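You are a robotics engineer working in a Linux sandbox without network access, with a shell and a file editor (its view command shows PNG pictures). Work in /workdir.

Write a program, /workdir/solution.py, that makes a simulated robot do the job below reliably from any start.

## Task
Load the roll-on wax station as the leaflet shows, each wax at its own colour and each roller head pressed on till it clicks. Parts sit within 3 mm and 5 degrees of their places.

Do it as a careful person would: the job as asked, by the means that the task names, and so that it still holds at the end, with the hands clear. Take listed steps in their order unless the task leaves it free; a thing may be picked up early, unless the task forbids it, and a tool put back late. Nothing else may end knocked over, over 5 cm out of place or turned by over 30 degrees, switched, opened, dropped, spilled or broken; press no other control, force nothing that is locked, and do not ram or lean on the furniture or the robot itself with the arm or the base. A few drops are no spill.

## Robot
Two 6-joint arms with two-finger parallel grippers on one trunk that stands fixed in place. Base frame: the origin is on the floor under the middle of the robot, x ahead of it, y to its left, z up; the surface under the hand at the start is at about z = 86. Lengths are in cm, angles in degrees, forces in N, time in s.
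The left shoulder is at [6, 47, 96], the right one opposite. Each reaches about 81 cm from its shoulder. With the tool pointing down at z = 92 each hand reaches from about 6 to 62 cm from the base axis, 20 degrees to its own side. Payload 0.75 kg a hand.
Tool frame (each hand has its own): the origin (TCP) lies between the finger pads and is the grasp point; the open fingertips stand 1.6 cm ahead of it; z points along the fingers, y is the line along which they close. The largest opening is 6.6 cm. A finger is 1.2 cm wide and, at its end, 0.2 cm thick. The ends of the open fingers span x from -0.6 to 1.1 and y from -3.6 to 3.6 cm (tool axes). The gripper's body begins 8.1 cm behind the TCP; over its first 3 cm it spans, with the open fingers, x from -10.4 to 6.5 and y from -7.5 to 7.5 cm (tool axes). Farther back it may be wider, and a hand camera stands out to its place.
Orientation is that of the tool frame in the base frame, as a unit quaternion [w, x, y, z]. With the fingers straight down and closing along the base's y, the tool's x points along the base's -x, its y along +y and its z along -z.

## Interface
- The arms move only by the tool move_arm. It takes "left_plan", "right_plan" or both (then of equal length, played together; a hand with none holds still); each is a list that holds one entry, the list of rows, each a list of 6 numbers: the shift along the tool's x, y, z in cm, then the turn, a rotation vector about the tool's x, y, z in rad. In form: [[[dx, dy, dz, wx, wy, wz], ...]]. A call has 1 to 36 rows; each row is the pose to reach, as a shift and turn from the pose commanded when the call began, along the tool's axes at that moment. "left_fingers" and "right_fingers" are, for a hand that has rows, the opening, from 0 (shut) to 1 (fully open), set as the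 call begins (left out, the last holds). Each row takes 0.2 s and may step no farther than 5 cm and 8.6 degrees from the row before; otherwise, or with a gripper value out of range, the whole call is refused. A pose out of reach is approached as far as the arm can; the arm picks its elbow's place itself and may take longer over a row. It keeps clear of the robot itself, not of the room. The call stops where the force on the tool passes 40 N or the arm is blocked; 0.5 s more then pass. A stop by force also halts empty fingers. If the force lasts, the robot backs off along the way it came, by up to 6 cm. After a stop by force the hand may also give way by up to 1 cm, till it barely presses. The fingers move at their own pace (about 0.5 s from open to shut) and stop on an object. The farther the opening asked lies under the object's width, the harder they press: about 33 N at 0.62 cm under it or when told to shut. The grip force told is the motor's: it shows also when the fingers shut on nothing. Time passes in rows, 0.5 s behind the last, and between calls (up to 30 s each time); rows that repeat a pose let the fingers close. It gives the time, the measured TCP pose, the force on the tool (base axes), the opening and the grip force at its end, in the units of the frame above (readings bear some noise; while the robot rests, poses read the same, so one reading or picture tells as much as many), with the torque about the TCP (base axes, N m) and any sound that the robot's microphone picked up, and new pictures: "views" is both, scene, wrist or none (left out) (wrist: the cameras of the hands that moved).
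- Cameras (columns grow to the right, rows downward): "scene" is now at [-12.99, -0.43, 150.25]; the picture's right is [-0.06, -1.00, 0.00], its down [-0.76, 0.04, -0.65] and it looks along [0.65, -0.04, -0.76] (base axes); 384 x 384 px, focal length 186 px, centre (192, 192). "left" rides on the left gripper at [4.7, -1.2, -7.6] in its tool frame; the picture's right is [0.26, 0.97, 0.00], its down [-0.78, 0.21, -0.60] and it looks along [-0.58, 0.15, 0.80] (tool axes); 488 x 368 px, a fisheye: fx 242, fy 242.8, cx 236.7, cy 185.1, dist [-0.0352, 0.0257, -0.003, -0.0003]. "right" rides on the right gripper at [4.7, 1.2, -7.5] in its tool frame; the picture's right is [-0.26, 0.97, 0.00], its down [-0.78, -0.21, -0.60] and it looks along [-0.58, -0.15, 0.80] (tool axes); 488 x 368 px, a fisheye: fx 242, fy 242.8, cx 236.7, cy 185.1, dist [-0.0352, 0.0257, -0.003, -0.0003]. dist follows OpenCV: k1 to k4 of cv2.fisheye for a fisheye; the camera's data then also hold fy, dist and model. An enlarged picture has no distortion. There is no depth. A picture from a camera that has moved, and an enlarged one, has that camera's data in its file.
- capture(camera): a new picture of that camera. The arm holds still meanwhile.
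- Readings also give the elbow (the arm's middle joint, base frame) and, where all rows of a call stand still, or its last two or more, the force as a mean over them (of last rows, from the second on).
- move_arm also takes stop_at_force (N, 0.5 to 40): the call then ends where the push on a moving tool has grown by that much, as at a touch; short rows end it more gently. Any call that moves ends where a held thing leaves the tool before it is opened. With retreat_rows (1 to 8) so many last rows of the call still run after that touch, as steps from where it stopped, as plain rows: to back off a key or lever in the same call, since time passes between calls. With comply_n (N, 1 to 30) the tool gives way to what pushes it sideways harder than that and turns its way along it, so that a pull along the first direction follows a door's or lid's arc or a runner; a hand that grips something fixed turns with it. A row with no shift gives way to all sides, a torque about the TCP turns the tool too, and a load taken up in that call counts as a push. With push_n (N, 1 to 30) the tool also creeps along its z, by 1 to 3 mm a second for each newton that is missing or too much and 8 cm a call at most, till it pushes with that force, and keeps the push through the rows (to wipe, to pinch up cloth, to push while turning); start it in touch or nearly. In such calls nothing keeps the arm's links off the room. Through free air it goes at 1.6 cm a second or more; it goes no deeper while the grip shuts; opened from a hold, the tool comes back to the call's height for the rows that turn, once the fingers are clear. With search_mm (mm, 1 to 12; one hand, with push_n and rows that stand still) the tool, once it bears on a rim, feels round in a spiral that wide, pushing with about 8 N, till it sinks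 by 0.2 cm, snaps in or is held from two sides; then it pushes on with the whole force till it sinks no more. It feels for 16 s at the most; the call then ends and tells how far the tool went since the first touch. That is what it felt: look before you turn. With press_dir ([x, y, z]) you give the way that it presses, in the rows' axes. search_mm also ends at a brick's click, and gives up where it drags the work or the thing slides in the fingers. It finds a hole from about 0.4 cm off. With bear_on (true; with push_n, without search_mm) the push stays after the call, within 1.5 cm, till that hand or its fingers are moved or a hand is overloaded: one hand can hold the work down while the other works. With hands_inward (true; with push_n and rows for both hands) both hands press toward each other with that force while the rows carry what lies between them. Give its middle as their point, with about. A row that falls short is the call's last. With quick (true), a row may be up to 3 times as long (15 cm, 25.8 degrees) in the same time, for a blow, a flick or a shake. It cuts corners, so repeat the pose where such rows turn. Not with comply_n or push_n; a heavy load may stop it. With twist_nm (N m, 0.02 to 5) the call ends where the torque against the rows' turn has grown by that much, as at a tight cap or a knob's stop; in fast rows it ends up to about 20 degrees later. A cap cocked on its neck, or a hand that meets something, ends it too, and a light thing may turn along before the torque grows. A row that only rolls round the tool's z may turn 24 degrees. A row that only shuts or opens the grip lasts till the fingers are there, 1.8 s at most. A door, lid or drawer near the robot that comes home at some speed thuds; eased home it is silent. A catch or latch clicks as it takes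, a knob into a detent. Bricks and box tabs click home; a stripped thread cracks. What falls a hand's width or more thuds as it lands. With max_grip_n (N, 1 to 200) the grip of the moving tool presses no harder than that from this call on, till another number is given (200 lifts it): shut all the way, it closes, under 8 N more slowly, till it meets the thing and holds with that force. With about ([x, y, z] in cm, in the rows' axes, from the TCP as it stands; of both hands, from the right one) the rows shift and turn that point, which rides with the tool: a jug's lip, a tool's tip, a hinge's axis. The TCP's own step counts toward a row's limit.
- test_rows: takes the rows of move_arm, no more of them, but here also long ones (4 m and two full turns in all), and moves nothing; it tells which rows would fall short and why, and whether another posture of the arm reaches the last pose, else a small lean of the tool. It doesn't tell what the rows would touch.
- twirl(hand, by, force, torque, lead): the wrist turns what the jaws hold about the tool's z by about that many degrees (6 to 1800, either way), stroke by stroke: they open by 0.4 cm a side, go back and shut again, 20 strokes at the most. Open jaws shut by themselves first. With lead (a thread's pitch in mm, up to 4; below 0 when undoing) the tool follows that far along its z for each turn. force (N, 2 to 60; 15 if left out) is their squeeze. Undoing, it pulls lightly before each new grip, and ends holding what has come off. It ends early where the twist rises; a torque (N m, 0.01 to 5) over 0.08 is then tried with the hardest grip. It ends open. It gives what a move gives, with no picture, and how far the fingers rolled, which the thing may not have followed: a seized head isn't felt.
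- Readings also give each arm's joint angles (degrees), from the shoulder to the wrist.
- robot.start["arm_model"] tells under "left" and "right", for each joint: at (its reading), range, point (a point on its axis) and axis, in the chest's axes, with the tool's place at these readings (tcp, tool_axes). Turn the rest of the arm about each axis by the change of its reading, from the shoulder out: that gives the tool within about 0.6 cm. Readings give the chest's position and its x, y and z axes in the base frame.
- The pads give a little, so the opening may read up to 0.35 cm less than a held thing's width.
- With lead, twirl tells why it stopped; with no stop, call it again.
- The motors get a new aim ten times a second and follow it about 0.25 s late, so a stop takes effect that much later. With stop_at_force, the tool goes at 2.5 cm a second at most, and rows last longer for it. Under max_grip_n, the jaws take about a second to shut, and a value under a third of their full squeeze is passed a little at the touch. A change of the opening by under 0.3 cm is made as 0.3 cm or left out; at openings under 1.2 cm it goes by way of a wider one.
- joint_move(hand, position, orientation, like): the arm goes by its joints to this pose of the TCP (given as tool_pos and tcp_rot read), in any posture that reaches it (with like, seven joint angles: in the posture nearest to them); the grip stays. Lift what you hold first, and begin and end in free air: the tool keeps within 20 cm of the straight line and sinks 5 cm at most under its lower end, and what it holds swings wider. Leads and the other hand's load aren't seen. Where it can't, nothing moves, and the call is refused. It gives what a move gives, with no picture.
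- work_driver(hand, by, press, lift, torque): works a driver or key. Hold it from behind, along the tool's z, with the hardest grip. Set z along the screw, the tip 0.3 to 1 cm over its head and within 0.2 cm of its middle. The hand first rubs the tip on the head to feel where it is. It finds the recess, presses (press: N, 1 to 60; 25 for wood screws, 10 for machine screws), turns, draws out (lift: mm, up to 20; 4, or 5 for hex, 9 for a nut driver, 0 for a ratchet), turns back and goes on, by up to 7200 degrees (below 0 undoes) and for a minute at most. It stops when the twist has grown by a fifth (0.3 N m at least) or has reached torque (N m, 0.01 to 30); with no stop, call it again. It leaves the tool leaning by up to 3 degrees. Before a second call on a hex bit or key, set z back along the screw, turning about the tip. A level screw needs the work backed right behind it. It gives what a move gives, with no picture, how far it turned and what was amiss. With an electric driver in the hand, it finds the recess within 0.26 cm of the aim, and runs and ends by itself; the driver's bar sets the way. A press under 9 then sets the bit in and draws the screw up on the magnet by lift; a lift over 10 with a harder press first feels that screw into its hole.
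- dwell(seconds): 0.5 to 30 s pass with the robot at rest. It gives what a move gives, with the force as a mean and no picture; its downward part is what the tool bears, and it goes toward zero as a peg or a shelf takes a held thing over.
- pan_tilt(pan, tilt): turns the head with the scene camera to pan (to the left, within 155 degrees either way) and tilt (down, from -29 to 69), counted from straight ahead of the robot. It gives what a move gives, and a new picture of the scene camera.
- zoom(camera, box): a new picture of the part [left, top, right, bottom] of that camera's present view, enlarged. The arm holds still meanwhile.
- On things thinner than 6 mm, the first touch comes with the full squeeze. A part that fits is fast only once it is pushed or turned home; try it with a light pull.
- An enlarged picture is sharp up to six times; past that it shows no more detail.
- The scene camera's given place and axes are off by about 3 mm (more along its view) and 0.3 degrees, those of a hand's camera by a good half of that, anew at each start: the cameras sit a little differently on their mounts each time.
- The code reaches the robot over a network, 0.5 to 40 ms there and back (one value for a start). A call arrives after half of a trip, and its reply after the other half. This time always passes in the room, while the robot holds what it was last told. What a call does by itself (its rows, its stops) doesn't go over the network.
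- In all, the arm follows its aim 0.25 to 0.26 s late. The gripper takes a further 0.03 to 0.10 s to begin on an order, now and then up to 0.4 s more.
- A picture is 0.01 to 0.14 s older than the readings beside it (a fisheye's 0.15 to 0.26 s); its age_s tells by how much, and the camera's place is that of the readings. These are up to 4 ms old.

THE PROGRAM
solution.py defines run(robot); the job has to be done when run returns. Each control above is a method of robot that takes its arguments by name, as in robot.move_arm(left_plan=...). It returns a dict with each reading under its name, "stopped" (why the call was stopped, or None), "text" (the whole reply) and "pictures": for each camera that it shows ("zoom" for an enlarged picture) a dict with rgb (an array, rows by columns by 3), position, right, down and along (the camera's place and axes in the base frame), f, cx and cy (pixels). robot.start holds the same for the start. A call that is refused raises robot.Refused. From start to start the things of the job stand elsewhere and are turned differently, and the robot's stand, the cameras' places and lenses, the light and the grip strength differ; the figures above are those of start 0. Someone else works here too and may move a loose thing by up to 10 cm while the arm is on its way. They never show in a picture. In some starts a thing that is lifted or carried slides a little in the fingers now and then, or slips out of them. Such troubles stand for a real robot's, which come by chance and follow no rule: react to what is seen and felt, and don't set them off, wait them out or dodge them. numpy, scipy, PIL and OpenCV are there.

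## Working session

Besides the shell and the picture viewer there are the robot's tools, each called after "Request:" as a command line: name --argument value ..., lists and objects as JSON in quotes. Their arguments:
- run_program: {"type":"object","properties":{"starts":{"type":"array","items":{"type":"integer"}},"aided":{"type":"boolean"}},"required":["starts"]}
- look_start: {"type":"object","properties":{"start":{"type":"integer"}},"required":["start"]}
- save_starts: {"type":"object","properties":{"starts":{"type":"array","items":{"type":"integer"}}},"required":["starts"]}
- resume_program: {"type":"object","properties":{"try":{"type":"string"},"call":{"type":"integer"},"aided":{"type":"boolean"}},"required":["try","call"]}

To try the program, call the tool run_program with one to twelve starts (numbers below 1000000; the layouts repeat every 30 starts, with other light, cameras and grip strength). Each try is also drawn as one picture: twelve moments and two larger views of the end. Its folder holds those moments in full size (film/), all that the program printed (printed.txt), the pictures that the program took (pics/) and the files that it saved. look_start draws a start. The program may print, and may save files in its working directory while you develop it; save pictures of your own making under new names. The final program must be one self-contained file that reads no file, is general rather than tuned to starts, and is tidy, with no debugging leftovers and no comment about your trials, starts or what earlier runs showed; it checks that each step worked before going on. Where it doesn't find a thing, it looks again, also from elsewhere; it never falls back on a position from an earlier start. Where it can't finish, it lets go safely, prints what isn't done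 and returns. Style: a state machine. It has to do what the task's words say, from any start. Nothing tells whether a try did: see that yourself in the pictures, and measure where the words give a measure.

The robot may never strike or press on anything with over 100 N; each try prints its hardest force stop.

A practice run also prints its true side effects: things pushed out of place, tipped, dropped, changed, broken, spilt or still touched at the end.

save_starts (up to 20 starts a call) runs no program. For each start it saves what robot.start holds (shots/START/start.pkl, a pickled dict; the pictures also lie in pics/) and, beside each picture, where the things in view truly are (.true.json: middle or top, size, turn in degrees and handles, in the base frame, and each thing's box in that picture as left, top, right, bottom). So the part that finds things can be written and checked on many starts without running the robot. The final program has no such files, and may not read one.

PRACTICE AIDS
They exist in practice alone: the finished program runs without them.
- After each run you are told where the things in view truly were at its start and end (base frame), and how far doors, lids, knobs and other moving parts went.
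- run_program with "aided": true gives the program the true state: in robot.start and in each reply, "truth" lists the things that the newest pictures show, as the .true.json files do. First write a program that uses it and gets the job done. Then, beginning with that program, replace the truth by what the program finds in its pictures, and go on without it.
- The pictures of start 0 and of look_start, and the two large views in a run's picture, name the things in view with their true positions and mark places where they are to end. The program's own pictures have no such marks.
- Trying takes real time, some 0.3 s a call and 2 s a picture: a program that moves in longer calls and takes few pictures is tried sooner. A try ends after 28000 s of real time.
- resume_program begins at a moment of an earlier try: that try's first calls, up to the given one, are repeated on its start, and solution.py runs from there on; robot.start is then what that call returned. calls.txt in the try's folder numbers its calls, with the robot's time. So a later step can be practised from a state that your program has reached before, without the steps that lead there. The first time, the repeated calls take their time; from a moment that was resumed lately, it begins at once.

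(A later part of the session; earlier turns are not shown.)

```bash
cd /workdir/dev; cat e_arm.py f_plan.py
```

```text
# ---------------------------------------------------------------- the arm

FULL_OPENING = 6.6
FRICTION = np.array([0.12, 0.6, 0.45, 0.2, 0.22, 0.12])     # how far each joint trails its aim
SAG = np.array([0.0, -0.3, -0.15, 0.0, 0.0, 0.0])           # its aim less its reading, apart from that


class Trouble(Exception):
    """A step didn't work out; the table has to be looked over again."""


def camera_pose(picture):
    u, _, v = np.linalg.svd(np.c_[picture["right"], picture["down"], picture["along"]])
    return pose(u @ v, picture["position"])


def eased(steps):
    """Shares of a way that starts and ends gently and takes about that many full steps."""
    count = int(np.ceil(1.4 * steps + 0.5))
    return (1 - np.cos(np.pi * np.arange(1, count + 1) / count)) / 2


def line(A, B, step=2.5):
    """Poses along the straight way from A to B."""
    distance, angle = gap(A, B)
    return np.array([A @ from_vector(share * to_vector(inv(A) @ B)) for share in eased(max(distance / step, angle / 5))])


class Arm:
    """One arm. Its moves are given in true poses; it makes up for friction and for what the joints misread."""

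    def __init__(self, robot, side):
        start = robot.start
        self.robot, self.side = robot, side
        self.shoulder = np.array(start["arm_model"][side]["point"][1]) + start["chest position"]
        self.sightings, self.friction = [], FRICTION.copy()
        self.tool = Frame(np.eye(4), name=side)
        self.fingers = [Frame(np.eye(4), parent=self.tool) for _ in range(2)]
        self.hold = Frame(shift(*PAD), parent=self.tool)      # what is held rides on this, and may slide with it
        self.lens = start["pictures"][side]
        self.camera = Frame(inv(self.pose_in(start)) @ camera_pose(self.lens), parent=self.tool)
        self.tool.shape = [Hull(corners, 0.5) for corners in housing_corners(self.camera.T[1, 3])]
        self.note(start)
        self.aim = self.q + SAG
        self.load = None

    def pose_in(self, reply):
        w, x, y, z = reply[self.side + "_tcp_rot"]
        return pose(Rotation.from_quat([x, y, z, w]).as_matrix(), reply[self.side + "_tool_pos"])

    def note(self, reply):
        self.reply = reply
        self.q = joints_for(self.shoulder, self.pose_in(reply))
        self.opening = reply[self.side + "_grip_width"]
        self.force = np.array(reply[self.side + "_contact_force"])
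        self.tool.T = linkage(self.shoulder, self.q + self.misreading(self.q))[0]
        for finger, side in zip(self.fingers, (1, -1)):
            finger.shape = [Hull(finger_corners(side, self.opening), 0.12)]

    def misreading(self, q):
        """True less read joint angles near the posture q, from where the cameras found the tool."""
        if not self.sightings:
            return np.zeros(6)
        postures, errors = (np.array(column) for column in zip(*self.sightings[-60:]))

        def smooth(at):
            weights = 1 / (20.0 ** 2 + ((postures - at)[:, :5] ** 2).sum(1)) ** 2
            return weights @ errors / weights.sum()
        nearness = np.exp(-((postures[-1] - q)[:5] ** 2).sum() ** 2 / 25.0 ** 4)
        return smooth(q) + nearness * (errors[-1] - smooth(postures[-1]))

    def sighted(self):
        """Takes the tool's frame, just fitted to pictures, as its true pose."""
        self.sightings.append((self.q, joints_for(self.shoulder, self.tool.T) - self.q))

    def send(self, aims, opening=None):
        """Plays aims for the joints as rows."""
        options = {} if opening is None else {self.side + "_fingers": min(1.0, opening / FULL_OPENING)}
        for k in range(0, len(aims), 36):
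            back = inv(linkage(self.shoulder, self.aim)[0])
            rows = [to_vector(back @ T).tolist() for T in linkage(self.shoulder, np.array(aims[k:k + 36]))[0]]
            self.note(self.robot.move_arm(**{self.side + "_plan": [rows]}, **options))
            self.aim = aims[k:k + 36][-1].copy()
            if self.reply["stopped"]:
                self.aim = self.q + SAG
                raise Trouble(f"the {self.side} arm stopped: {self.reply['stopped']}")

    def follow(self, poses, opening=None, rest=0, free=True):
        """Moves the tool along poses. In free air, what it misses by tells where the aim really is."""
        aims, ways, last = [], np.zeros(6), self.q
        for true in joints_for(self.shoulder, np.array(poses)):
            q = true - self.misreading(true - self.misreading(true))
            moving = np.abs(q - last) > 0.05
            ways, last = np.where(moving, np.sign(q - last), ways), np.where(moving, q, last)
            aims.append(q + SAG + ways * self.friction)
        self.send(aims + aims[-1:] * rest, opening)
        if free:
            miss = (self.q - q) * np.abs(ways)
            self.aim += 0.7 * miss
            self.friction = np.clip(self.friction - 0.08 * ways * miss, 0.4 * FRICTION, 1.8 * FRICTION)

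    def go(self, T, step=2.5, **options):
        self.follow(line(self.tool.T, T, step), **options)

    def set_fingers(self, opening, rows=3):
        self.send([self.aim] * rows, opening)

    def raised(self, T, level):
        """The pose lifted to a level, and drawn in if it is out of reach there."""
        T = shift(z=max(0.0, level - T[2, 3])) @ T
        reach = wrist_offset(self.shoulder, T)
        flat = np.linalg.norm(reach[:2])
        excess = max(0.0, flat - np.sqrt((LONGEST_SPAN + 0.3) ** 2 - reach[2] ** 2))
        return shift(*(-excess * reach[:2] / flat)) @ T

    def travel(self, room, target, opening=None, rest=1):
        """Up, across and down to the target, no higher than is needed to clear everything."""
        points, margins = hand_cloud(self, max(self.opening, opening or 0))
        if self.load:
            points = np.r_[points, apply(inv(self.tool.T) @ self.load.world, fill(self.load.bulk, 1.0))]
        cloud = points, np.r_[np.maximum(margins + 1, 2), np.full(len(points) - len(margins), 2)]
        here = self.tool.T
        for level in np.arange(min(here[2, 3], target[2, 3]), TABLE + 38, 1.5):
            ends = np.array([self.raised(here, level), self.raised(target, level)])
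            qa, qb = joints_for(self.shoulder, ends)
            close = linkage(self.shoulder, np.linspace(qa, qb, 40))[0]
            if max(qa[4], qb[4]) < JOINT_HIGH[4] + 4 and room.free(cloud, close).all():
                break
        else:
            raise Trouble(f"no free way for the {self.side} arm")
        steps = 40 * max(max(distance / 3.0, angle / 5.5) for distance, angle in map(gap, close[:-1], close[1:]))
        across = linkage(self.shoulder, qa + eased(steps)[:, None] * (qb - qa))[0]
        self.follow([*line(here, ends[0]), *across, *line(ends[1], target, 2.0)], opening, rest)


# ---------------------------------------------------------------- things, and the room between them

HALF_TURN = pose(rot("z", 180))


class Thing(Frame):
    """The dock, the tray or a part."""

    def __init__(self, kind, colour, T):
        super().__init__(T, SHAPES[kind](colour), name=f"{colour} {kind}" if colour else kind)
        self.kind, self.colour, self.size = kind, colour, np.array(SIZES[kind])
        self.bulk = np.array(box(*[(-s / 2, s / 2) for s in self.size[:2]], (0, self.size[2])))

    @property
    def corners(self):
        return apply(self.world, self.bulk)

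    @property
    def upright(self):
        return self.world[2, 2] > 0.9


def fill(corners, step):
    """Points over the faces of a cell with eight corners."""
    cell = np.reshape(corners, (2, 2, 2, 3))
    shares = [np.linspace(0, 1, int(np.linalg.norm(np.diff(cell, axis=k), axis=-1).max() / step) + 2) for k in range(3)]
    grid = np.stack(np.meshgrid(*shares), -1).reshape(-1, 3)
    grid = grid[((grid == 0) | (grid == 1)).any(1)]
    return np.einsum("ni,nj,nk,ijkc->nc", *[np.c_[1 - u, u] for u in grid.T], cell)


def hand_cloud(arm, opening):
    """Points on a hand, and for each the index of the margin that it keeps."""
    fingers = np.concatenate([fill(finger_corners(s, opening)[k:k + 8], step)
                              for s in (1, -1) for k, step in ((0, 0.9), (4, 1.8), (8, 1.8))])
    body = np.concatenate([fill(corners, 2.0) for corners in housing_corners(arm.camera.T[1, 3])])
    return np.r_[fingers, body], np.r_[np.where(fingers[:, 2] > -1.5, 0, 1), np.full(len(body), 2)]


class Room:
    """Height maps of all that stands on the table, widened and raised by growing margins."""

    MARGINS = ((0.2, 0.1), (0.55, 0.25), (1.0, 0.8), (1.9, 1.6))
    CELL, CORNER, CELLS = 0.125, np.array([-10.0, -80.0]), np.array([760, 1360])

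    def __init__(self, dock, tray, parts):
        blocks = [thing.corners for thing in [dock] + parts]
        back = max(tray.corners[:, 0].max(), dock.corners[:, 0].max())
        blocks.append(box((back + 1.5, 85), (-80, 90), [TABLE + 6]))                    # low things behind the work
        blocks.append(box((back + 12, 85), (-80, 90), [TABLE + 25]))                    # tall things farther back
        blocks.append(box((tray.corners[:, 0].min() - 1, 85), (dock.corners[:, 1].max() + 4, 90), [TABLE + 27]))  # leaflet
        self.maps = np.empty((len(self.MARGINS), *self.CELLS), np.float32)
        for heights, (wider, higher) in zip(self.maps, self.MARGINS):
            heights[:] = TABLE + higher
            self.draw(heights, tray.corners, wider, higher)
            inner = tray.size[:2] / 2 - 0.6 - wider
            self.draw(heights, apply(tray.T, box(*np.outer(inner, (-1, 1)), [TRAY_FLOOR - TABLE])), 0, higher)
            for corners in sorted(map(np.array, blocks), key=lambda c: c[:, 2].max()):
                self.draw(heights, corners, wider, higher)

    def draw(self, heights, corners, wider, higher):
        loop = cv2.convexHull(np.round((corners[:, :2] - self.CORNER) / self.CELL).astype(np.int32)[:, ::-1].copy())
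        top = float(corners[:, 2].max() + higher)
        cv2.fillConvexPoly(heights, loop, top)
        cv2.polylines(heights, [loop], True, top, max(1, round(2 * wider / self.CELL)))

    def height(self, points, margin):
        cells = np.clip(np.round((points[..., :2] - self.CORNER) / self.CELL).astype(int), 0, self.CELLS - 1)
        return self.maps[margin, cells[..., 0], cells[..., 1]]

    def free(self, cloud, poses, more=0):
        """Whether a cloud is clear of everything, at each of the poses."""
        points, margins = cloud
        free = np.zeros(len(poses), bool)
        for k in range(0, len(poses), 500):
            at = points @ np.swapaxes(poses[k:k + 500, :3, :3], 1, 2) + poses[k:k + 500, None, :3, 3]
            free[k:k + 500] = (at[..., 2] > self.height(at, margins + more)).all(1)
        return free


# ---------------------------------------------------------------- choosing grips and moves

GRIP_HEIGHTS = {"heater": (7.9, 8.7), "refill": (9.4, 9.8), "head": (0.95,), "cover": (1.3, 1.8)}
STOP_COST = 4.0                                 # of setting a part down on the way

# take and put are tool poses in the part's frame; they differ where a small part may settle by itself.
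Grip = namedtuple("Grip", "take put width opening cost fitting")
Move = namedtuple("Move", "cost arm part grip goal final")


def grips_for(part):
    """All grips on a part. Those across its thin side, with the camera low, are fit for assembling."""
    grips = []
    heights = GRIP_HEIGHTS[part.kind]
    for axis, aside, base in ((1, 1.4, 0.0), (0, 0.35, 9.0 if part.kind == "heater" else 1.0)):
        ways = [(0, heights[0], 1.4, 0), (0, heights[-1], 0.9, 2), (aside, heights[-1], 0.9, 4), (-aside, heights[-1], 0.9, 4)]
        for (offset, height, spare, cost), angle, roll in product(ways, range(-140, 141, 10), (0, 180)):
            settles = part.size[2] < 5 and axis == 0 and abs(angle) % 90 in (40, 50, 60)
            take, put = (pose(turn("z", 90 * (1 - axis)) @ turn("y", 180 - a) @ turn("z", roll),
                              (*np.roll([offset, 0], 1 - axis), height)) @ shift(*-PAD)
                         for a in (angle, angle - 15 * settles * np.sign(angle)))
            fitting = axis == 1 and offset == 0 and 0.1 < -take[2, 0] < 0.7 and take[2, 2] < 0
            width = part.size[axis]
            grips.append(Grip(take, put, width, min(FULL_OPENING, width + spare), base + cost, fitting))
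    return grips


class Planner:
    """Finds the next move of a part: to its seat, or to a stop on the way where a hand takes it anew."""

    def __init__(self, arms, dock, tray, others, part):
        self.arms, self.dock, self.tray, self.part = arms, dock, tray, part
        self.room = Room(dock, tray, [other for other in others if other is not part])
        self.grips = grips_for(part)
        self.take, self.put, _, self.openings, self.grip_costs, self.fitting = map(np.array, zip(*self.grips))
        self.clouds = {(arm, opening): hand_cloud(arm, opening) for arm in arms for opening in set(self.openings)}
        self.start = self.costs(part.world[None], self.take, True)[0] + self.grip_costs

    def costs(self, places, grips, wanted, rise=4.0):
        """The cost of each wanted grip by (place, arm, grip); infinite where it can't be had."""
        costs = np.full((len(places), len(self.arms), len(grips)), np.inf, np.float32)
        slopes = np.einsum("pi,gij->pgj", places[:, 2, :3], grips[:, :3, :3])
        steep = (slopes[..., 2] < -0.6) & (np.abs(slopes[..., 1]) < 0.45)
        for k, arm in enumerate(self.arms):
            p, g = np.nonzero(steep & np.broadcast_to(wanted, costs.shape[1:])[k])
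            poses = places[p] @ grips[g]
            cost = np.maximum(strain(arm.shoulder, poses), strain(arm.shoulder, shift(z=rise) @ poses))
            cost += ((np.degrees(np.arcsin(-slopes[p, g, 0])) - 18) / 35) ** 2
            for opening, (more, penalty) in product(set(self.openings), ((0, np.inf), (1, 1.5))):
                on = np.isfinite(cost) & (self.openings[g] == opening)
                cost[on] += np.where(self.room.free(self.clouds[arm, opening], poses[on], more), 0, penalty)
            costs[p, k, g] = cost
        return costs

    def spots(self, stances):
        """Free places on the tray or the table for the part in those stances, and their costs."""
        tray = self.tray.corners
        front = tray[:, 0].min()
        centres = np.array(list(product(np.arange(front + 2, tray[:, 0].max(), 1.8),
                                        np.arange(tray[:, 1].min() + 4, self.dock.T[1, 3] + 8, 2.5), [0])))
        places, costs = [], []
        for stance, yaw in product(stances, range(0, 360, 30)):
            R = turn("z", yaw) @ stance
            points = fill(self.part.bulk, 1.0) @ R.T
            origin = -np.r_[points[:, :2].mean(0), points[:, 2].min()]
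            footprints = centres[:, None] + origin + points
            floors = self.room.height(footprints, 1) - Room.MARGINS[1][1]
            level = (floors.max(1) < TRAY_FLOOR + 0.1) & (np.ptp(floors, axis=1) < 0.1) & (footprints[..., 0].min(1) > front)
            cramped = sum(self.room.height(footprints, margin).max(1) > TABLE + 3 for margin in (2, 3))
            off_tray = (floors[:, 0] < TRAY_FLOOR - 0.1) * (8 if self.part.kind == "cover" else 2)
            away = 0.03 * np.linalg.norm(centres[:, :2] - self.part.world[:2, 3], axis=1)
            places += [pose(R, p) for p in (centres + origin + floors[:, :1] * UP)[level]]
            costs += list((1.5 * cramped + off_tray + away)[level])
        return np.reshape(places, (-1, 4, 4)), np.array(costs)

    def stances(self):
        """The ways of resting that lead from the part's present one to standing upright."""
        up = self.part.world[2, :3]
        if self.part.upright:
            return [np.eye(3)]
        axis = "y" if abs(up[0]) > 0.7 else "x"
        return [np.eye(3), rot(axis, 90), rot(axis, -90)]

    def first_move(self, places, costs, final):
        """The cheapest move from where the part is, given what each grip costs from a place on."""
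        total = costs + self.start
        if not np.isfinite(total).any():
            return None
        place, arm, grip = np.unravel_index(total.argmin(), total.shape)
        return Move(total.min(), self.arms[arm], self.part, self.grips[grip], places[place], final)

    def to_seat(self, seat, rise, stops=3):
        places = np.array([seat, seat @ HALF_TURN])
        costs = self.costs(places, self.put, self.fitting, rise)
        best = self.first_move(places, costs, True)
        spots = None
        for count in range(1, stops + 1):
            if best and best.cost < (STOP_COST + 3) * count:
                break
            spots, spot_costs = self.spots(self.stances()) if spots is None else (spots, spot_costs)
            onward = costs.min(0, initial=np.inf) + self.grip_costs
            values = (self.costs(spots, self.take, np.isfinite(onward)) + onward).min((1, 2)) + spot_costs + STOP_COST
            places, values = spots[np.isfinite(values)], values[np.isfinite(values)]
            costs = self.costs(places, self.put, np.isfinite(self.start) | (self.grip_costs <= 1)) + values[:, None, None]
            move = self.first_move(places, costs, False)
            best = move if move and (not best or move.cost < best.cost) else best
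        return best

    def aside(self, avoid):
        """A move to a place far from the points to avoid."""
        places, costs = self.spots(self.stances())
        distance = np.linalg.norm(places[:, None, :2, 3] - np.array(avoid)[:, :2], axis=2).min(1)
        costs = np.where(distance > 8, costs + 10 * ramp(-distance, -18, -8), np.inf)
        return self.first_move(places, self.costs(places, self.put, np.isfinite(self.start)) + costs[:, None, None], False)
```

```bash
cd /workdir/dev; cat h_job.py dbg.py x3.py p1.py; cat ../tools.py ../layouts.py
```

```text
# ---------------------------------------------------------------- the job

ORDER = ("heater", "refill", "head", "cover")
# Where the underside of a part meets what carries it, and where it comes to rest, in the carrier's frame.
MOUTH = {"heater": 3.4, "refill": 9.8, "head": 11.18, "cover": 1.57}
SEAT = {"heater": 1.42, "refill": 1.58, "head": 10.35, "cover": 0.45}
FIRST_TOUCH = {"heater": 3.4, "refill": 9.8, "head": 11.18, "cover": 2.8}
STANDING = spread(0.25, 0.25, 0.02, 0.2, 0.2, 3.0)       # a part that stands where it was last seen
IN_HAND = spread(0.2, 0.04, 0.2, 0.6, 2.5, 0.6)
NESTED = spread(0.06, 0.06, 0.05, 0.4, 0.4, 0.8)


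class Station:
    def __init__(self, robot):
        self.robot = robot
        self.arms = [Arm(robot, side) for side in ("left", "right")]
        self.lens = robot.start["pictures"]["scene"]
        self.camera = Frame(camera_pose(self.lens))
        self.dock = self.tray = self.move = None
        self.parts = []
        self.stacks = [[], [], []]

    # ---- looking

    def zoom(self, name, lens, camera, points, least):
        """An enlarged view that takes in the points."""
        whole = View(lens, camera)
        pixels = whole.pixels(np.array(points))
        low, high = pixels.min(0), pixels.max(0)
        side = min(max(least, 1.15 * (high - low).max()), whole.size.min())
        corner = np.clip((low + high - side) / 2, 0, whole.size - side)
        reply = self.robot.zoom(camera=name, box=np.r_[corner, corner + side].round().astype(int).tolist())
        return View(reply["pictures"]["zoom"], camera)

    @property
    def things(self):
        return [self.dock, self.tray] + self.parts

    @property
    def blockers(self):
        return self.things + [frame for arm in self.arms for frame in [arm.tool] + arm.fingers]

    def look(self, arm, points, priors, doubt=1.0):
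        """Finds the tool, what it holds, and the frames in priors, from the hand's and the scene camera."""
        views = [self.zoom(arm.side, arm.lens, arm.camera, points, 220),
                 self.zoom("scene", self.lens, self.camera, points, 64)]
        blockers = self.blockers
        fixed = [thing for thing in self.things if thing is not arm.load]
        sigma = doubt * spread(0.3, 0.3, 0.3, 0.7, 0.7, 0.7)
        priors = {frame: (frame.T.copy(), s) for frame, s in {**priors, arm.tool: sigma}.items()}
        if doubt > 0.5:
            sweep(views, fixed + arm.fingers, blockers, arm.tool, sigma, (8, 4), 600)
        if arm.load:
            priors[arm.hold] = arm.hold.T.copy(), IN_HAND
            sweep(views, [arm.load], blockers, arm.hold, IN_HAND, (8, 4), 400)
        tally = refine(views, self.things + arm.fingers, blockers, priors, (6, 4, 3))
        arm.sighted()
        trace("look", self, arm, views, priors, tally)
        return tally

    def calibrate_mount(self, arm):
        """The hand's camera sits a little off its given place; the fingers in its picture tell how far."""
        view = View(self.robot.capture(camera=arm.side)["pictures"][arm.side], arm.camera)
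        fingers = Frame(np.eye(4), [Hull(finger_corners(s, arm.opening, False)) for s in (1, -1)], arm.tool)
        given, sigma = arm.camera.T.copy(), spread(0.15, 0.15, 0.2, 0.2, 0.2, 0.2)
        sweep([view], [fingers], [], arm.camera, 1.3 * sigma, (4, 2), 500)
        refine([view], [fingers], [], {arm.camera: (given, sigma)}, (5, 3))
        return view

    def first_sight(self, arm):
        """Finds how far the arm's readings are off, from high above the work."""
        sign = 1 if arm.side == "left" else -1
        between = (self.dock if sign > 0 else self.tray).T[:3, 3] * (0.9, 0.6, 0) + (0, 6 * sign, TABLE + 23)
        arm.travel(self.room(), tool_down(between, -65 * sign, 20), FULL_OPENING, rest=2)
        view = self.calibrate_mount(arm)
        read, blockers = arm.tool.T.copy(), self.blockers
        for share in (1, 0.5):
            sweep([view], self.things, blockers, arm.tool, share * spread(1.2, 1.2, 1, 3, 3, 3), (10, 5, 3), 3000)
        tally = refine([view], self.things, blockers, {arm.tool: (read, spread(2, 2, 2, 5, 5, 5))})
        arm.sighted()
        trace("first", self, arm, [view], {}, tally)

    # ---- moving

    def room(self):
        return Room(self.dock, self.tray, [part for part in self.parts if part.parent is None])

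    def park(self, arm):
        target = tool_down((24, 38 if arm.side == "left" else -38, TABLE + 31), 0, 0)
        if gap(arm.tool.T, target)[0] > 4:
            arm.travel(self.room(), target, rest=0)

    def carry(self, arm, T, **options):
        """Moves what the arm holds straight to a pose."""
        arm.go(self.tool_for(arm, T), **options)

    @staticmethod
    def tool_for(arm, T):
        return T @ inv(arm.load.world) @ arm.tool.T

    def pick(self):
        move = self.move
        arm, part, grip = move.arm, move.part, move.grip
        for other in self.arms:
            if other is not arm:
                self.park(other)
        if not arm.sightings:
            self.first_sight(arm)
        above = shift(z=part.corners[:, 2].max() + 1.6 - apply(part.world @ grip.take, PAD)[2])
        arm.travel(self.room(), above @ part.world @ grip.take, grip.opening)
        for doubt in (1.0, 0.4, 0.4):
            self.look(arm, part.corners, {part: STANDING}, doubt)
            off = (inv(arm.tool.T) @ above @ part.world @ grip.take)[:3, 3]
            if np.linalg.norm(off) < 0.6:
                break
            arm.go(above @ part.world @ grip.take, rest=1)
        target = part.world @ grip.take
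        arm.follow([*line(arm.tool.T, above @ target, 1.0), *line(above @ target, target, 1.2)])
        for _ in range(3):
            if gap(arm.tool.T, target)[0] < 0.2:
                break
            arm.go(target, 1.0)
        arm.set_fingers(0.0, 5)
        trace("gripped", self, arm)
        if abs(arm.opening - grip.width + 0.1) > 0.45:
            raise Trouble(f"missed the {part.name}")
        relative = inv(arm.tool.T) @ part.world
        across = relative[:3, :3][:, np.abs(relative[1, :3]).argmax()]
        square = Rotation.align_vectors([[0, np.sign(across[1]), 0]], [across])[0].as_matrix()
        relative = shift(*PAD) @ pose(square) @ shift(*-PAD) @ relative
        relative[1, 3] = 0
        arm.hold.T = shift(*PAD)
        part.parent, part.T, arm.load = arm.hold, shift(*-PAD) @ relative, part

    def let_go(self, arm, opening):
        part = arm.load
        arm.set_fingers(opening, 4)
        part.attach(None)
        arm.load = None
        clear = part.corners[:, 2].max() + 2.2 - apply(arm.tool.T, PAD)[2]
        arm.go(shift(z=clear) @ arm.tool.T, 1.5, rest=1)

    def set_down(self):
        move = self.move
        arm, part = move.arm, move.part
        floor = apply(move.goal, part.bulk)[:, 2].min()
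        held = move.goal @ move.grip.put @ inv(move.grip.take)
        held[2, 3] += floor - apply(held, part.bulk)[:, 2].min()
        arm.travel(self.room(), self.tool_for(arm, shift(z=1.5) @ held))
        self.look(arm, np.r_[part.corners, apply(held, part.bulk)], {})
        arm.follow([self.tool_for(arm, T) for T in [*line(part.world, shift(z=1.0) @ held, 1.0), *line(shift(z=1.0) @ held, shift(z=-0.1) @ held, 0.5)]], free=False)
        trace("down", self, arm)
        landed = move.goal.copy()
        landed[:2, 3] += (part.world - held)[:2, 3]
        self.let_go(arm, move.grip.opening)
        part.T = landed
        self.look(arm, part.corners, {part: STANDING}, 0.4)

    def seat(self, kind, bay, heights=SEAT):
        if kind == "heater":
            return self.dock.T @ shift((bay - 1) * BAY_PITCH, BAY_Y, heights[kind])
        return self.stacks[bay][ORDER.index(kind) - 1].T @ shift(z=heights[kind])
import pickle,sys,json,time
sys.path.insert(0,'/workdir')
from tools import mont
np.set_printoptions(formatter={'float':lambda x:f'{x:.2f}'.rstrip('0').rstrip('.').replace('-0.','-.').replace('0.','.',1 if abs(x)<1 else 0) or '0'},linewidth=200)
def wdiff(A,B): return np.r_[B[:3,3]-A[:3,3], np.degrees(Rotation.from_matrix(B[:3,:3]@A[:3,:3].T).as_rotvec())]
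def overlay(view,bodies,blockers,k=2):
    im=cv2.resize(view.rgb[...,::-1].clip(0,255).astype(np.uint8),None,fx=k,fy=k,interpolation=cv2.INTER_CUBIC)
    e=Edges(view,bodies,blockers)
    for p in e.pixels: cv2.circle(im,tuple(np.round(((p+.5)*k-.5)*8).astype(int)),int(4*k),(0,0,255),-1,cv2.LINE_AA,3)
    return im
def tcol(n): return 'honey' if 'honey' in n or 'yellow' in n else 'rose' if 'rose' in n or 'pink' in n else 'azulene'
def truth_things(things):
    out=[]
    for t in things:
        n=t['name']
        if 'size' not in t: continue
        k='dock' if 'dock' in n else 'tray' if 'parts tray' in n else 'heater' if 'cartridge' in n else 'refill' if 'refill' in n else 'head' if 'roller head' in n else 'cover' if 'dust' in n else None
        if k is None: continue
        R=rot('z',t['yaw'])@rot('x',t['tilt'])
        f=Thing(k,tcol(n) if k in('refill','head') else '',pose(R,t['centre'])@shift(0,0,-t['size'][2]/2)); f.t=t
        if k=='tray': f.T[2,3]=TABLE
        out.append(f)
    return out
LOOKS=[]; COUNT=[0]
def trace(tag,st,arm,views=None,priors=None,tally=None):
    t=arm.reply['time_s']
    if views is None: print(f'{t:.0f} {tag} {arm.side} w {arm.opening:.2f} F {arm.force} {arm.reply.get("sound") or ""}'); return
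    n=COUNT[0]; COUNT[0]+=1
    s=f'{t:.0f} {tag}#{n} {arm.side} mis {arm.sightings[-1][1] if arm.sightings else ""} all {sum(tally.values()).astype(int)}'
    for f,(T,sg) in priors.items():
        v=to_vector(inv(T)@f.T); body=arm.load if f is arm.hold else arm.fingers[0] if f is arm.tool else f
        s+=f' | {"hold" if f is arm.hold else f.name} {v[:3]}{np.degrees(v[3:]).round(1)} {tally.get(body,np.zeros(2)).astype(int)}'
    print(s)
    ims=[overlay(v,st.things+arm.fingers,st.blockers,1) for v in views]
    h=max(i.shape[0] for i in ims); cv2.imwrite(f'look{n:03d}.jpg',np.hstack([np.pad(i,((0,h-i.shape[0]),(0,0),(0,0))) for i in ims]),[1,92])
def from_truth(st):
    B=truth_things(st.robot.start['truth'])
    st.dock=[b for b in B if b.kind=='dock'][0]; st.tray=[b for b in B if b.kind=='tray'][0]; st.parts=[b for b in B if b.kind in ORDER]
    for a in st.arms: st.park(a)
    V=[st.zoom('scene',st.lens,st.camera,b.corners,64) for b in (st.dock,st.tray)]
    T0=st.camera.T.copy(); sweep(V,B,B,st.camera,spread(.3,.3,.4,.3,.3,.3),(5,3),600)
    t=refine(V,B,B,{st.camera:(T0,spread(.3,.3,.5,.4,.4,.4)),**{b:(b.T.copy(),spread(.04,.04,.02,.05,.05,.4)) for b in B}})
    print('scene',wdiff(T0,st.camera.T),sum(t.values()))
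def plain_fit(st,bay):
    m=st.move; arm,part=m.arm,m.part; kind=part.kind
    twin=np.eye(4) if (m.goal[:3,0]@st.seat(kind,bay)[:3,0])>0 else HALF_TURN
    def at(dz,H=MOUTH):
        T=st.seat(kind,bay,H)@twin; return shift(z=dz)@T
    carrier=st.stacks[bay][-1] if st.stacks[bay] else None
    pri={carrier:NESTED} if carrier else {}
    arm.travel(st.room(),st.tool_for(arm,at(1.5,FIRST_TOUCH)))
    pts=lambda: np.r_[apply(at(-1),box((-3,3),(-2,2),[0])),apply(part.world,box((-3,3),(-2,2),[0,3]))]
    st.look(arm,pts(),pri)
    for attempt in range(8):
        st.carry(arm,at(.6,FIRST_TOUCH),step=.6,rest=1)
        st.look(arm,pts(),pri,.4)
        for k in range(5):
            e=wdiff(at(.3,FIRST_TOUCH),part.world)
            if np.abs(e[:2]).max()<.04 and k: break
            st.carry(arm,at(.3,FIRST_TOUCH),step=.3)
        print('  aligned',k,wdiff(at(0),part.world))
        st.carry(arm,at(-.45 if kind!='head' else -.3),step=.3,free=False); e=wdiff(at(0),part.world); print('  plunge',e,arm.force)
        if e[2]<(-.28 if kind!='head' else -.15): break
    depth=SEAT[kind]-MOUTH[kind]
    if kind!='head':
        if depth<-1.5: st.carry(arm,at(depth+.6),step=1.2,free=False); print('  near',wdiff(at(0),part.world),arm.force)
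        st.carry(arm,at(depth-.15),step=.5,free=False); print('  down',wdiff(at(0),part.world),arm.force)
    else:
        for k in range(18):
            z=(part.world-at(0))[2,3]
            if z<depth-.5: break
            q=joints_for(arm.shoulder,st.tool_for(arm,at(z-.22))); q=q-arm.misreading(arm.q)
            arm.send([arm.aim+q-arm.q]); T,ax,pt=linkage(arm.shoulder,arm.q); Jz=np.array([np.cross(a,T[:3,3]-p)[2] for a,p in zip(ax,pt)])
            snd=[l for l in arm.reply['text'].split('\n') if 'sound' in l or 'click' in l]
            print('  press',wdiff(at(0),part.world),arm.force,'lag',arm.aim-arm.q,'w',arm.opening,snd)
            if snd or arm.force[2]>34: break
        print('Jz',Jz,{k:v for k,v in arm.reply.items() if 'sound' in k})
        st.carry(arm,at((part.world-at(0))[2,3]),free=False)
    st.look(arm,pts(),pri,.4); print('  seated',wdiff(at(0),part.world))
    st.let_go(arm,m.grip.opening); part.T=at(0,SEAT); st.stacks[bay].append(part)
    st.look(arm,part.corners,{part:spread(.06,.06,.5,.5,.5,1)},.4); print('  after',wdiff(at(0) if kind=='heater' else st.stacks[bay][-2].T@shift(z=MOUTH[kind]),part.world))
def run(robot):
    st=Station(robot); from_truth(st)
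    bay=min(range(3),key=lambda k:st.seat('heater',k)[1,3])
    for kind in ORDER:
        while True:
            c=sorted([p for p in st.parts if p.kind==kind and p.colour in('',COLOURS[bay])],key=lambda p:-p.T[1,3])
            st.move=m=Planner(st.arms,st.dock,st.tray,st.parts,c[0]).to_seat(st.seat(kind,bay),MOUTH[kind]-SEAT[kind]+2)
            print('==',m.part.name,m.arm.side,m.final,m.goal[:3,3],'tilt',np.degrees(np.arcsin(-(m.part.T@m.grip.take)[2,0])))
            st.pick()
            if m.final: plain_fit(st,bay); break
            st.set_down()
    st.park(m.arm); print(m.arm.reply.keys())
import sys
exec(''.join(open(f).read() for f in 'a_geom.py b_parts.py c_vision.py d_kin.py'.split())+'\nFULL_OPENING=6.6\n'+open('f_plan.py').read()+open('dbg.py').read())
from layouts import things
class A:
    def __init__(s,side): s.side=side; sg=1 if side=='left' else -1; s.shoulder=np.array([6,47.*sg,96]); s.camera=Frame(shift(4.7,-1.2*sg,-7.6))
arms=[A('left'),A('right')]
Z={'heater':1.2,'refill':4.0,'head':14.35,'cover':14.8}; RISE={'heater':4,'refill':9,'head':3,'cover':4}
for s in map(int,sys.argv[1:]):
    B=truth_things(things(s)); dock=[b for b in B if b.kind=='dock'][0]; tray=[b for b in B if b.kind=='tray'][0]; parts=[b for b in B if b not in(dock,tray)]
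    done=[]; out=[]; t0=time.time()
    for kind in Z:
        for k in sorted(range(3),key=lambda k:(dock.T@shift((k-1)*8))[1,3]):
            seat=dock.T@shift((k-1)*8,1,Z[kind])
            for it in range(5):
                c=sorted([p for p in parts if p.kind==kind and p not in done and p.colour in('',COLOURS[k])],key=lambda p:-p.T[1,3])
                for p in c:
                    m=Planner(arms,dock,tray,parts,p).to_seat(seat,RISE[kind])
                    if m: break
                if not m: out.append(f'!!{kind}{k}'); p.T=seat; done.append(p); break
                tl=np.degrees(np.arcsin(-(p.T@m.grip.take)[2,0]))
                out.append(f"{kind[:2] if kind!='head' else 'hd'}{m.arm.side[0].upper()}{tl:.0f}{'w' if m.grip.width>4 else ''}:{m.cost:.0f}"+('' if m.final else f'>({m.goal[0,3]:.0f},{m.goal[1,3]:.0f}{"T" if m.goal[2,3]<86.3 else ""})'))
                p.T=m.goal.copy()
                if m.final: done.append(p); break
    print(s,len(out),f'{time.time()-t0:.0f}s',' '.join(out),flush=True)
import sys, numpy as np, cv2
def mont(files, out, cols=2, scale=1.0):
    ims=[cv2.imread(f) if isinstance(f,str) else f for f in files]
    ims=[cv2.resize(i,None,fx=scale,fy=scale,interpolation=cv2.INTER_CUBIC if scale>=1 else cv2.INTER_AREA) for i in ims]
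    h=max(i.shape[0] for i in ims); w=max(i.shape[1] for i in ims)
    rows=(len(ims)+cols-1)//cols
    M=np.zeros((rows*h,cols*w,3),np.uint8)
    for k,i in enumerate(ims):
        M[(k//cols)*h:(k//cols)*h+i.shape[0],(k%cols)*w:(k%cols)*w+i.shape[1]]=i
    cv2.imwrite(out,M)
if __name__=='__main__':
    mont(sys.argv[4:],sys.argv[1],int(sys.argv[2]),float(sys.argv[3]))
import json,pickle,numpy as np,cv2
def things(s):
    th={}
    for c in ['scene','left','right']:
        for t in json.load(open(f'/workdir/shots/{s}/pics/000_{c}.true.json'))['things']:
            if 'size' in t: th[(t['name'],tuple(t['centre']))]=t
    return list(th.values())
if __name__=='__main__':
    from tools import mont
    ims=[]
    for s in range(20):
        S=3.6
        im=np.full((200,500,3),255,np.uint8)
        def P(x,y): return (int((80-y)*S*16),int((70-x)*S*16))
        n=0
        for t in things(s):
            c=t['centre'];t.setdefault('yaw',0);t.setdefault('tilt',0);a=np.radians(t['yaw']);sz=list(t['size'])
            if t['tilt']>45: sz[1]=sz[2]
            u=np.array([np.cos(a),np.sin(a)]);v=np.array([-u[1],u[0]])
            pts=np.array([P(*(np.array(c[:2])+i*u*sz[0]/2+j*v*sz[1]/2)) for i,j in [(1,1),(1,-1),(-1,-1),(-1,1)]],np.int32)
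            nm=t['name']
            col=(0,160,220) if 'honey' in nm or 'yellow' in nm else (180,80,240) if 'rose' in nm or 'pink' in nm else (220,100,0) if 'azul' in nm or 'blue' in nm else (0,160,0) if 'dock' in nm else (0,0,0) if 'heater' in nm else (160,160,160)
            if 'refill' in nm: cv2.fillPoly(im,[pts],col,cv2.LINE_AA,4)
            else: cv2.polylines(im,[pts],True,col,2 if t['tilt']>45 else 1,cv2.LINE_AA,4)
            if 'dock' in nm: cv2.line(im,P(*c[:2]),P(*(np.array(c[:2])-v*8)),col,1,cv2.LINE_AA,4)
            if t['tilt']>5 and 'head' not in nm: print(s,nm,t['tilt'])
            if any(w in nm for w in ['refill','cartridge','head','cover']): n+=1
            if 'dock' in nm or 'tray' in nm or 'leaflet' in nm: print(s,nm[:12],c,t['yaw'],end=' | ')
        print(n)
        cv2.line(im,P(20,0),P(70,0),(200,200,200),1,cv2.LINE_AA,4)
        cv2.putText(im,str(s),(5,195),0,0.6,(0,0,0),1)
        cv2.rectangle(im,(0,0),(499,199),(0,0,0),1)
        ims.append(im)
    mont(ims,'v/a.png',3,1.0)
```

```bash
cd /workdir/runs/011_start1; ls; ls film; cat printed.txt | head -80; cat calls.txt | head -60
```

```text
calls.txt
film
film.png
look000.jpg
look001.jpg
look002.jpg
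look003.jpg
look004.jpg
look005.jpg
look006.jpg
look007.jpg
look008.jpg
look009.jpg
look010.jpg
look011.jpg
look012.jpg
look013.jpg
look014.jpg
look015.jpg
look016.jpg
look017.jpg
look018.jpg
look019.jpg
look020.jpg
look021.jpg
look022.jpg
look023.jpg
look024.jpg
look025.jpg
look026.jpg
look027.jpg
look028.jpg
look029.jpg
look030.jpg
look031.jpg
look032.jpg
look033.jpg
look034.jpg
look035.jpg
look036.jpg
pics
printed.txt
solution.py
00_0s.png
01_20s.png
02_37s.png
03_54s.png
04_73s.png
05_96s.png
06_121s.png
07_146s.png
08_177s.png
09_197s.png
10_246s.png
11_287s.png
scene [-.56 -.15 .12 .18 -.3 -.01] [2263 2516]
== heater left True [41.6 20.46 87.42] tilt 30.00039362346715
14 first#0 left mis [1.09 1.08 -1.33 -.82 2.77 -.32] all [ 957 1249]
20 look#1 left mis [.63 1.44 -2.55 -.33 3.28 -1.38] all [1565 1894] | heater [.01 0 -.01][0 0 .1] [311 321] | left [-.38 .07 -.04][-.1 .4 -.2] [ 97 186]
25 gripped left w 3.64 F [17.7 -11 0] 
29 look#2 left mis [.65 .93 -1.19 -.29 2.5 -1.09] all [1065 1437] | left [-.06 -.13 .13][-.1 .5 -.2] [ 0 59] | hold [-.13 .03 -.02][.3 -.2 -.3] [262 319]
31 look#3 left mis [.77 .9 -1.16 -.42 2.57 -1.04] all [1136 1472] | left [.03 0 -.05][0 -.1 -.1] [ 4 59] | hold [-.01 0 .02][0 .1 0] [276 320]
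  aligned 2 [.01 -.01 .37 -.02 -.11 .09]
  plunge [.01 .01 -.5 .14 .02 -.01] [1.7 -1.1 3.8]
  near [.06 .01 -1.28 .16 -.26 -.09] [.9 -1.2 3.9]
  down [.03 -.04 -2.03 -.05 -.22 -.02] [2 -.1 5]
37 look#4 left mis [.67 .83 -1.16 -.29 2.58 -1.01] all [1012 1364] | left [-.04 -.04 -.01][0 .1 .2] [ 6 59] | hold [.02 -0 -.02][.2 .1 -.1] [210 251]
  seated [-.01 -0 -1.99 .16 -.17 -.23]
40 look#5 left mis [.73 1.02 -1.14 -.48 2.43 -.95] all [1607 2194] | heater [-0 .01 -.04][.1 -.1 -.2] [247 293] | left [.04 .06 .11][0 -.1 -.1] [ 85 186]
  after [.01 0 -2.02 -.08 -.06 -.18]
== azulene refill right False [37.84 -1.95 86.4] tilt 19.997633864727476
54 first#6 right mis [.55 -.64 .69 -.95 -.88 2.79] all [1087 1460]
58 look#7 right mis [.56 -.04 -.09 -.97 -.23 3.07] all [1485 1744] | azulene refill [.02 .03 -.01][-0 -.1 .4] [248 268] | right [-.06 .02 .17][.2 .4 .3] [ 79 147]
62 gripped right w 2.12 F [-6 -7.6 .1] 
66 look#8 right mis [.6 -.23 .28 -1.1 -.72 2.86] all [1498 1849] | right [-.01 -.04 .07][.2 -0 -.2] [126 185] | hold [.02 -.02 -.07][.5 0 -.1] [212 234]
69 down right w 2.12 F [2.2 1.8 7.7] 
73 look#9 right mis [.52 -.17 .27 -.93 -.72 2.78] all [1761 2082] | azulene refill [-0 .02 -0][.1 -0 .1] [271 282] | right [.02 -.03 .04][-.1 -.1 .1] [150 190]
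== azulene refill left True [41.61 20.46 88.96] tilt 30.04807785895244
86 look#10 left mis [.84 .79 -1.12 -.5 2.72 -.64] all [1870 2228] | azulene refill [.01 -.01 -0][0 -0 -.5] [262 278] | left [.19 -.03 -.08][.1 0 .2] [ 86 140]
91 gripped left w 2.12 F [3 -1.3 6.3] 
96 look#11 left mis [.66 1.05 -1.32 -.45 2.6 -1.03] all [1027 1552] | heater [0 0 .02][.2 0 -.1] [145 181] | left [-.06 -0 .05][.1 -0 -0] [ 6 80] | hold [-.06 .01 -.01][-0 -.2 -1.2] [166 236]
98 look#12 left mis [.68 .98 -1.24 -.47 2.58 -.96] all [1020 1567] | heater [0 .01 .01][.1 -0 -0] [154 193] | left [0 -.03 -.02][-0 -0 .1] [ 4 79] | hold [-.01 .02 -0][.2 0 -.1] [166 239]
  aligned 4 [.1 .08 .34 .26 -.23 .11]
  plunge [-.08 -.1 -.42 -.25 .18 .18] [9.6 -3.6 3.5]
  near [-.08 -.18 -7.27 -.4 -.09 .65] [1.6 -.8 4.3]
  down [-.03 -.19 -8.12 -.55 -.22 .44] [1.7 1.5 4]
108 look#13 left mis [.69 .84 -1.06 -.34 2.48 -1.14] all [1037 1636] | heater [.05 -.04 -.02][.2 0 .2] [161 219] | left [.02 -.04 -0][-0 .1 -.1] [11 82] | hold [.04 -.02 -.02][.1 .4 .1] [69 87]
  seated [.03 .01 -8.11 -0 -.01 .14]
112 look#14 left mis [.75 .88 -.95 -.62 2.32 -.83] all [1631 2479] | azulene refill [.01 .02 .08][-.2 .2 .7] [ 98 126] | left [-.01 .02 .04][-.1 -.2 .1] [ 76 188]
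  after [.1 -.04 -8.14 .28 .16 .73]
== azulene head left False [34.24 5.55 86.4] tilt 19.998861657470883
122 look#15 left mis [.89 .7 -1.23 -.59 3.07 -.25] all [689 980] | azulene head [.04 .02 .01][-0 0 -0] [171 183] | left [-.06 .17 -.16][-.2 .1 .4] [ 83 142]
124 look#16 left mis [1.07 .52 -.91 -.86 2.73 .14] all [715 969] | azulene head [-.02 -0 .02][-0 -.1 -0] [171 183] | left [-0 .08 .03][.2 .2 .1] [ 98 144]
129 gripped left w 4.93 F [.5 -2.1 -.2] 
132 look#17 left mis [.95 .52 -.58 -.59 2.37 -.4] all [546 705] | left [.12 -.01 .1][-0 -.1 -.2] [27 70] | hold [-.07 .04 -.12][.3 .4 .2] [116 126]
134 down left w 4.93 F [.5 -2.2 4.8] 
138 look#18 left mis [.99 .57 -.68 -.73 2.5 -.16] all [728 961] | azulene head [-.08 -.06 0][0 -0 -.1] [184 219] | left [.01 0 .01][0 .1 .1] [49 90]
== azulene head left True [41.49 20.38 99.4] tilt 29.9728987557416
147 look#19 left mis [.94 .72 -1.04 -.15 2.27 -.18] all [571 958] | azulene head [-0 .01 -.01][.1 0 .2] [151 175] | left [-.13 -.2 .03][.5 -.1 .3] [48 92]
148 look#20 left mis [.94 .32 -.18 -.1 1.7 -.32] all [526 886] | azulene head [-.06 -.08 -0][0 .1 -0] [124 149] | left [-.03 .06 .1][.2 0 0] [51 93]
154 gripped left w 2.12 F [-3 4.6 3] 
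168 look#21 left mis [.61 .64 -.9 -.28 2.28 -1.21] all [1207 1683] | azulene refill [.02 -.01 .04][.1 -.1 .4] [64 84] | left [-.03 -.08 -.05][-.2 .1 -.1] [16 86] | hold [.04 .04 .04][.2 .1 -.6] [148 174]
170 look#22 left mis [.7 .65 -.83 -.45 2.27 -.95] all [1072 1697] | azulene refill [.02 -0 -.02][-.1 -0 -.1] [56 72] | left [.02 0 .01][0 -.1 .1] [13 86] | hold [-0 .01 .01][0 -.2 -.1] [150 174]
  aligned 4 [.02 -.05 .43 -.2 .09 .03]
  plunge [.05 .03 -.02 -.16 -.19 -.05] [2.1 -.4 6.7]
177 look#23 left mis [.66 .75 -.93 -.4 2.33 -1.11] all [1193 1714] | azulene refill [-.01 -.01 .02][0 -.2 -.1] [58 73] | left [-.01 .02 .03][.1 .1 -.1] [19 85] | hold [.01 0 -.02][-.1 .1 -.2] [148 174]
  aligned 4 [-0 .02 .28 -.02 -.01 .13]
  plunge [.08 -0 -.06 -.23 -.38 -.09] [1.6 -.1 6.3]
185 look#24 left mis [.6 .65 -.84 -.29 2.23 -1.19] all [1127 1680] | azulene refill [0 -.01 0][-.1 -.1 -.2] [58 73] | left [-.01 -.03 -.01][-.1 .1 0] [20 86] | hold [-0 0 0][-0 -.1 -.2] [142 176]
  aligned 3 [-.03 .02 .52 -.08 0 -.23]
  plunge [.15 -.08 -.18 -.2 -.21 .5] [4.6 0 8.8]
  press [.1 -.05 -.22 -.06 -.39 -.12] [-1.3 1.4 4.9] lag [-.06 .4 .59 -.18 .15 .42] w 2.12 []
  press [.06 -.01 -.26 -.5 -.23 -0] [9 -2.4 12.6] lag [-.25 .57 .56 .25 .26 .05] w 2.12 []
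  press [.06 -.01 -.29 -.71 -.1 .06] [-.5 1.6 9.3] lag [-.55 .75 .46 .93 .35 -.43] w 2.12 []
  press [-0 -.03 -.33 -.27 -0 .28] [-2.7 2.4 8.5] lag [-.61 .94 .44 1.15 .38 -.23] w 2.12 []
  press [-.01 -.03 -.37 -.04 -.15 .15] [.2 2.6 13.1] lag [-.55 1.14 .51 1.1 .38 .02] w 2.12 []
  press [0 -.04 -.37 -.04 -.15 .15] [-4.2 3.5 12.1] lag [-.48 1.32 .67 1.02 .32 .33] w 2.12 []
  press [.04 -.05 -.38 -.14 -.37 .22] [4.3 .3 18.1] lag [-.42 1.6 .67 1 .57 .51] w 2.12 []
  press [.05 -.05 -.37 -.15 -.41 .06] [1.9 -1.3 18.2] lag [-.36 1.85 .75 .97 .72 .57] w 2.12 []
  press [-0 -.04 -.48 -.14 -.3 -.14] [-3.8 2.8 15.7] lag [-.32 2.02 .7 1.02 .85 .37] w 2.12 []
  press [-0 -.04 -.48 -.14 -.3 -.14] [.7 -.4 19.4] lag [-.27 2.23 .81 1.03 .82 .28] w 2.12 []
  press [.01 -.03 -.84 -.09 .33 -.31] [-2.1 1.3 16.4] lag [-.37 1.86 1 1.27 .52 -.06] w 2.12 []
  press [.04 -.05 -.92 -.17 .3 -.13] [7.5 -.8 25.5] lag [-.46 1.61 1.54 1.49 -.05 -.05] w 2.12 []
  press [.04 -.07 -.92 -.2 .03 .11] [7.7 -1.6 27.3] lag [-.48 1.64 1.86 1.64 -.27 .15] w 2.12 []
  press [.02 -.05 -.93 -.23 -.28 .2] [10.2 -3.7 28.3] lag [-.46 1.92 1.81 1.75 -.07 .26] w 2.12 []
  press [.03 -.05 -.91 -.27 -.41 .31] [9.8 -2.8 29.2] lag [-.43 2.3 1.68 1.84 .29 .43] w 2.12 []
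  press [-.02 -.03 -.93 -.27 -.41 .31] [-2.7 .6 23.7] lag [-.39 2.77 1.35 1.95 .75 .54] w 2.12 []
  press [-.05 -0 -.97 -.24 -.28 .2] [-8.6 3.2 23.4] lag [-.39 3.2 1.05 2.08 1.03 .58] w 2.12 []
  press [-.03 -.02 -.99 -.22 -.16 -0] [-11.1 5.4 25.1] lag [-.42 3.44 1.04 2.22 1.01 .52] w 2.12 []
Jz [-0 -43.4 -32.74 -9.25 -1.95 -0] {}
204 look#25 left mis [.71 .68 -.84 -.49 2.28 -.9] all [1141 1685] | azulene refill [-.01 0 0][-0 -0 .6] [26 28] | left [.01 .02 -.02][0 -.2 .1] [24 85] | hold [-.02 -0 -.03][-.2 -.1 -.1] [107 175]
  seated [-.01 -.02 -.88 -.39 -.19 -.34]
207 look#26 left mis [.67 .79 -.94 -.47 2.37 -.98] all [1517 2447] | azulene head [.01 -.04 -.01][-.3 -.2 -1] [186 258] | left [-0 .01 .04][.1 0 -.1] [ 63 188]
  after [.05 -0 -.84 -1.52 .62 178.98]
== cover right False [34.24 5.55 86.4] tilt 19.998602553394864
1 4.0 s move_arm
2 8.3 s move_arm
3 8.4 s zoom
4 8.4 s zoom
5 14.2 s move_arm
6 14.2 s capture
7 19.6 s move_arm
8 19.6 s zoom
9 19.6 s zoom
10 21.8 s move_arm
11 22.8 s move_arm
12 23.6 s move_arm
13 25.3 s move_arm
14 28.7 s move_arm
15 28.7 s zoom
16 28.8 s zoom
17 30.7 s move_arm
18 30.7 s zoom
19 30.8 s zoom
20 32.2 s move_arm
21 33.1 s move_arm
22 34.6 s move_arm
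23 35.6 s move_arm
24 36.7 s move_arm
25 36.8 s zoom
26 36.8 s zoom
27 38.6 s move_arm
28 40.4 s move_arm
29 40.4 s zoom
30 40.4 s zoom
31 49.0 s move_arm
32 54.2 s move_arm
33 54.2 s capture
34 58.2 s move_arm
35 58.3 s zoom
36 58.3 s zoom
37 60.4 s move_arm
38 62.2 s move_arm
39 66.5 s move_arm
40 66.5 s zoom
41 66.6 s zoom
42 68.7 s move_arm
43 71.1 s move_arm
44 72.8 s move_arm
45 72.8 s zoom
46 72.9 s zoom
47 79.5 s move_arm
48 86.5 s move_arm
49 86.5 s zoom
50 86.6 s zoom
51 89.0 s move_arm
52 91.1 s move_arm
53 96.2 s move_arm
54 96.3 s zoom
55 96.3 s zoom
56 97.8 s move_arm
57 97.9 s zoom
58 97.9 s zoom
59 99.1 s move_arm
60 100.1 s move_arm
```

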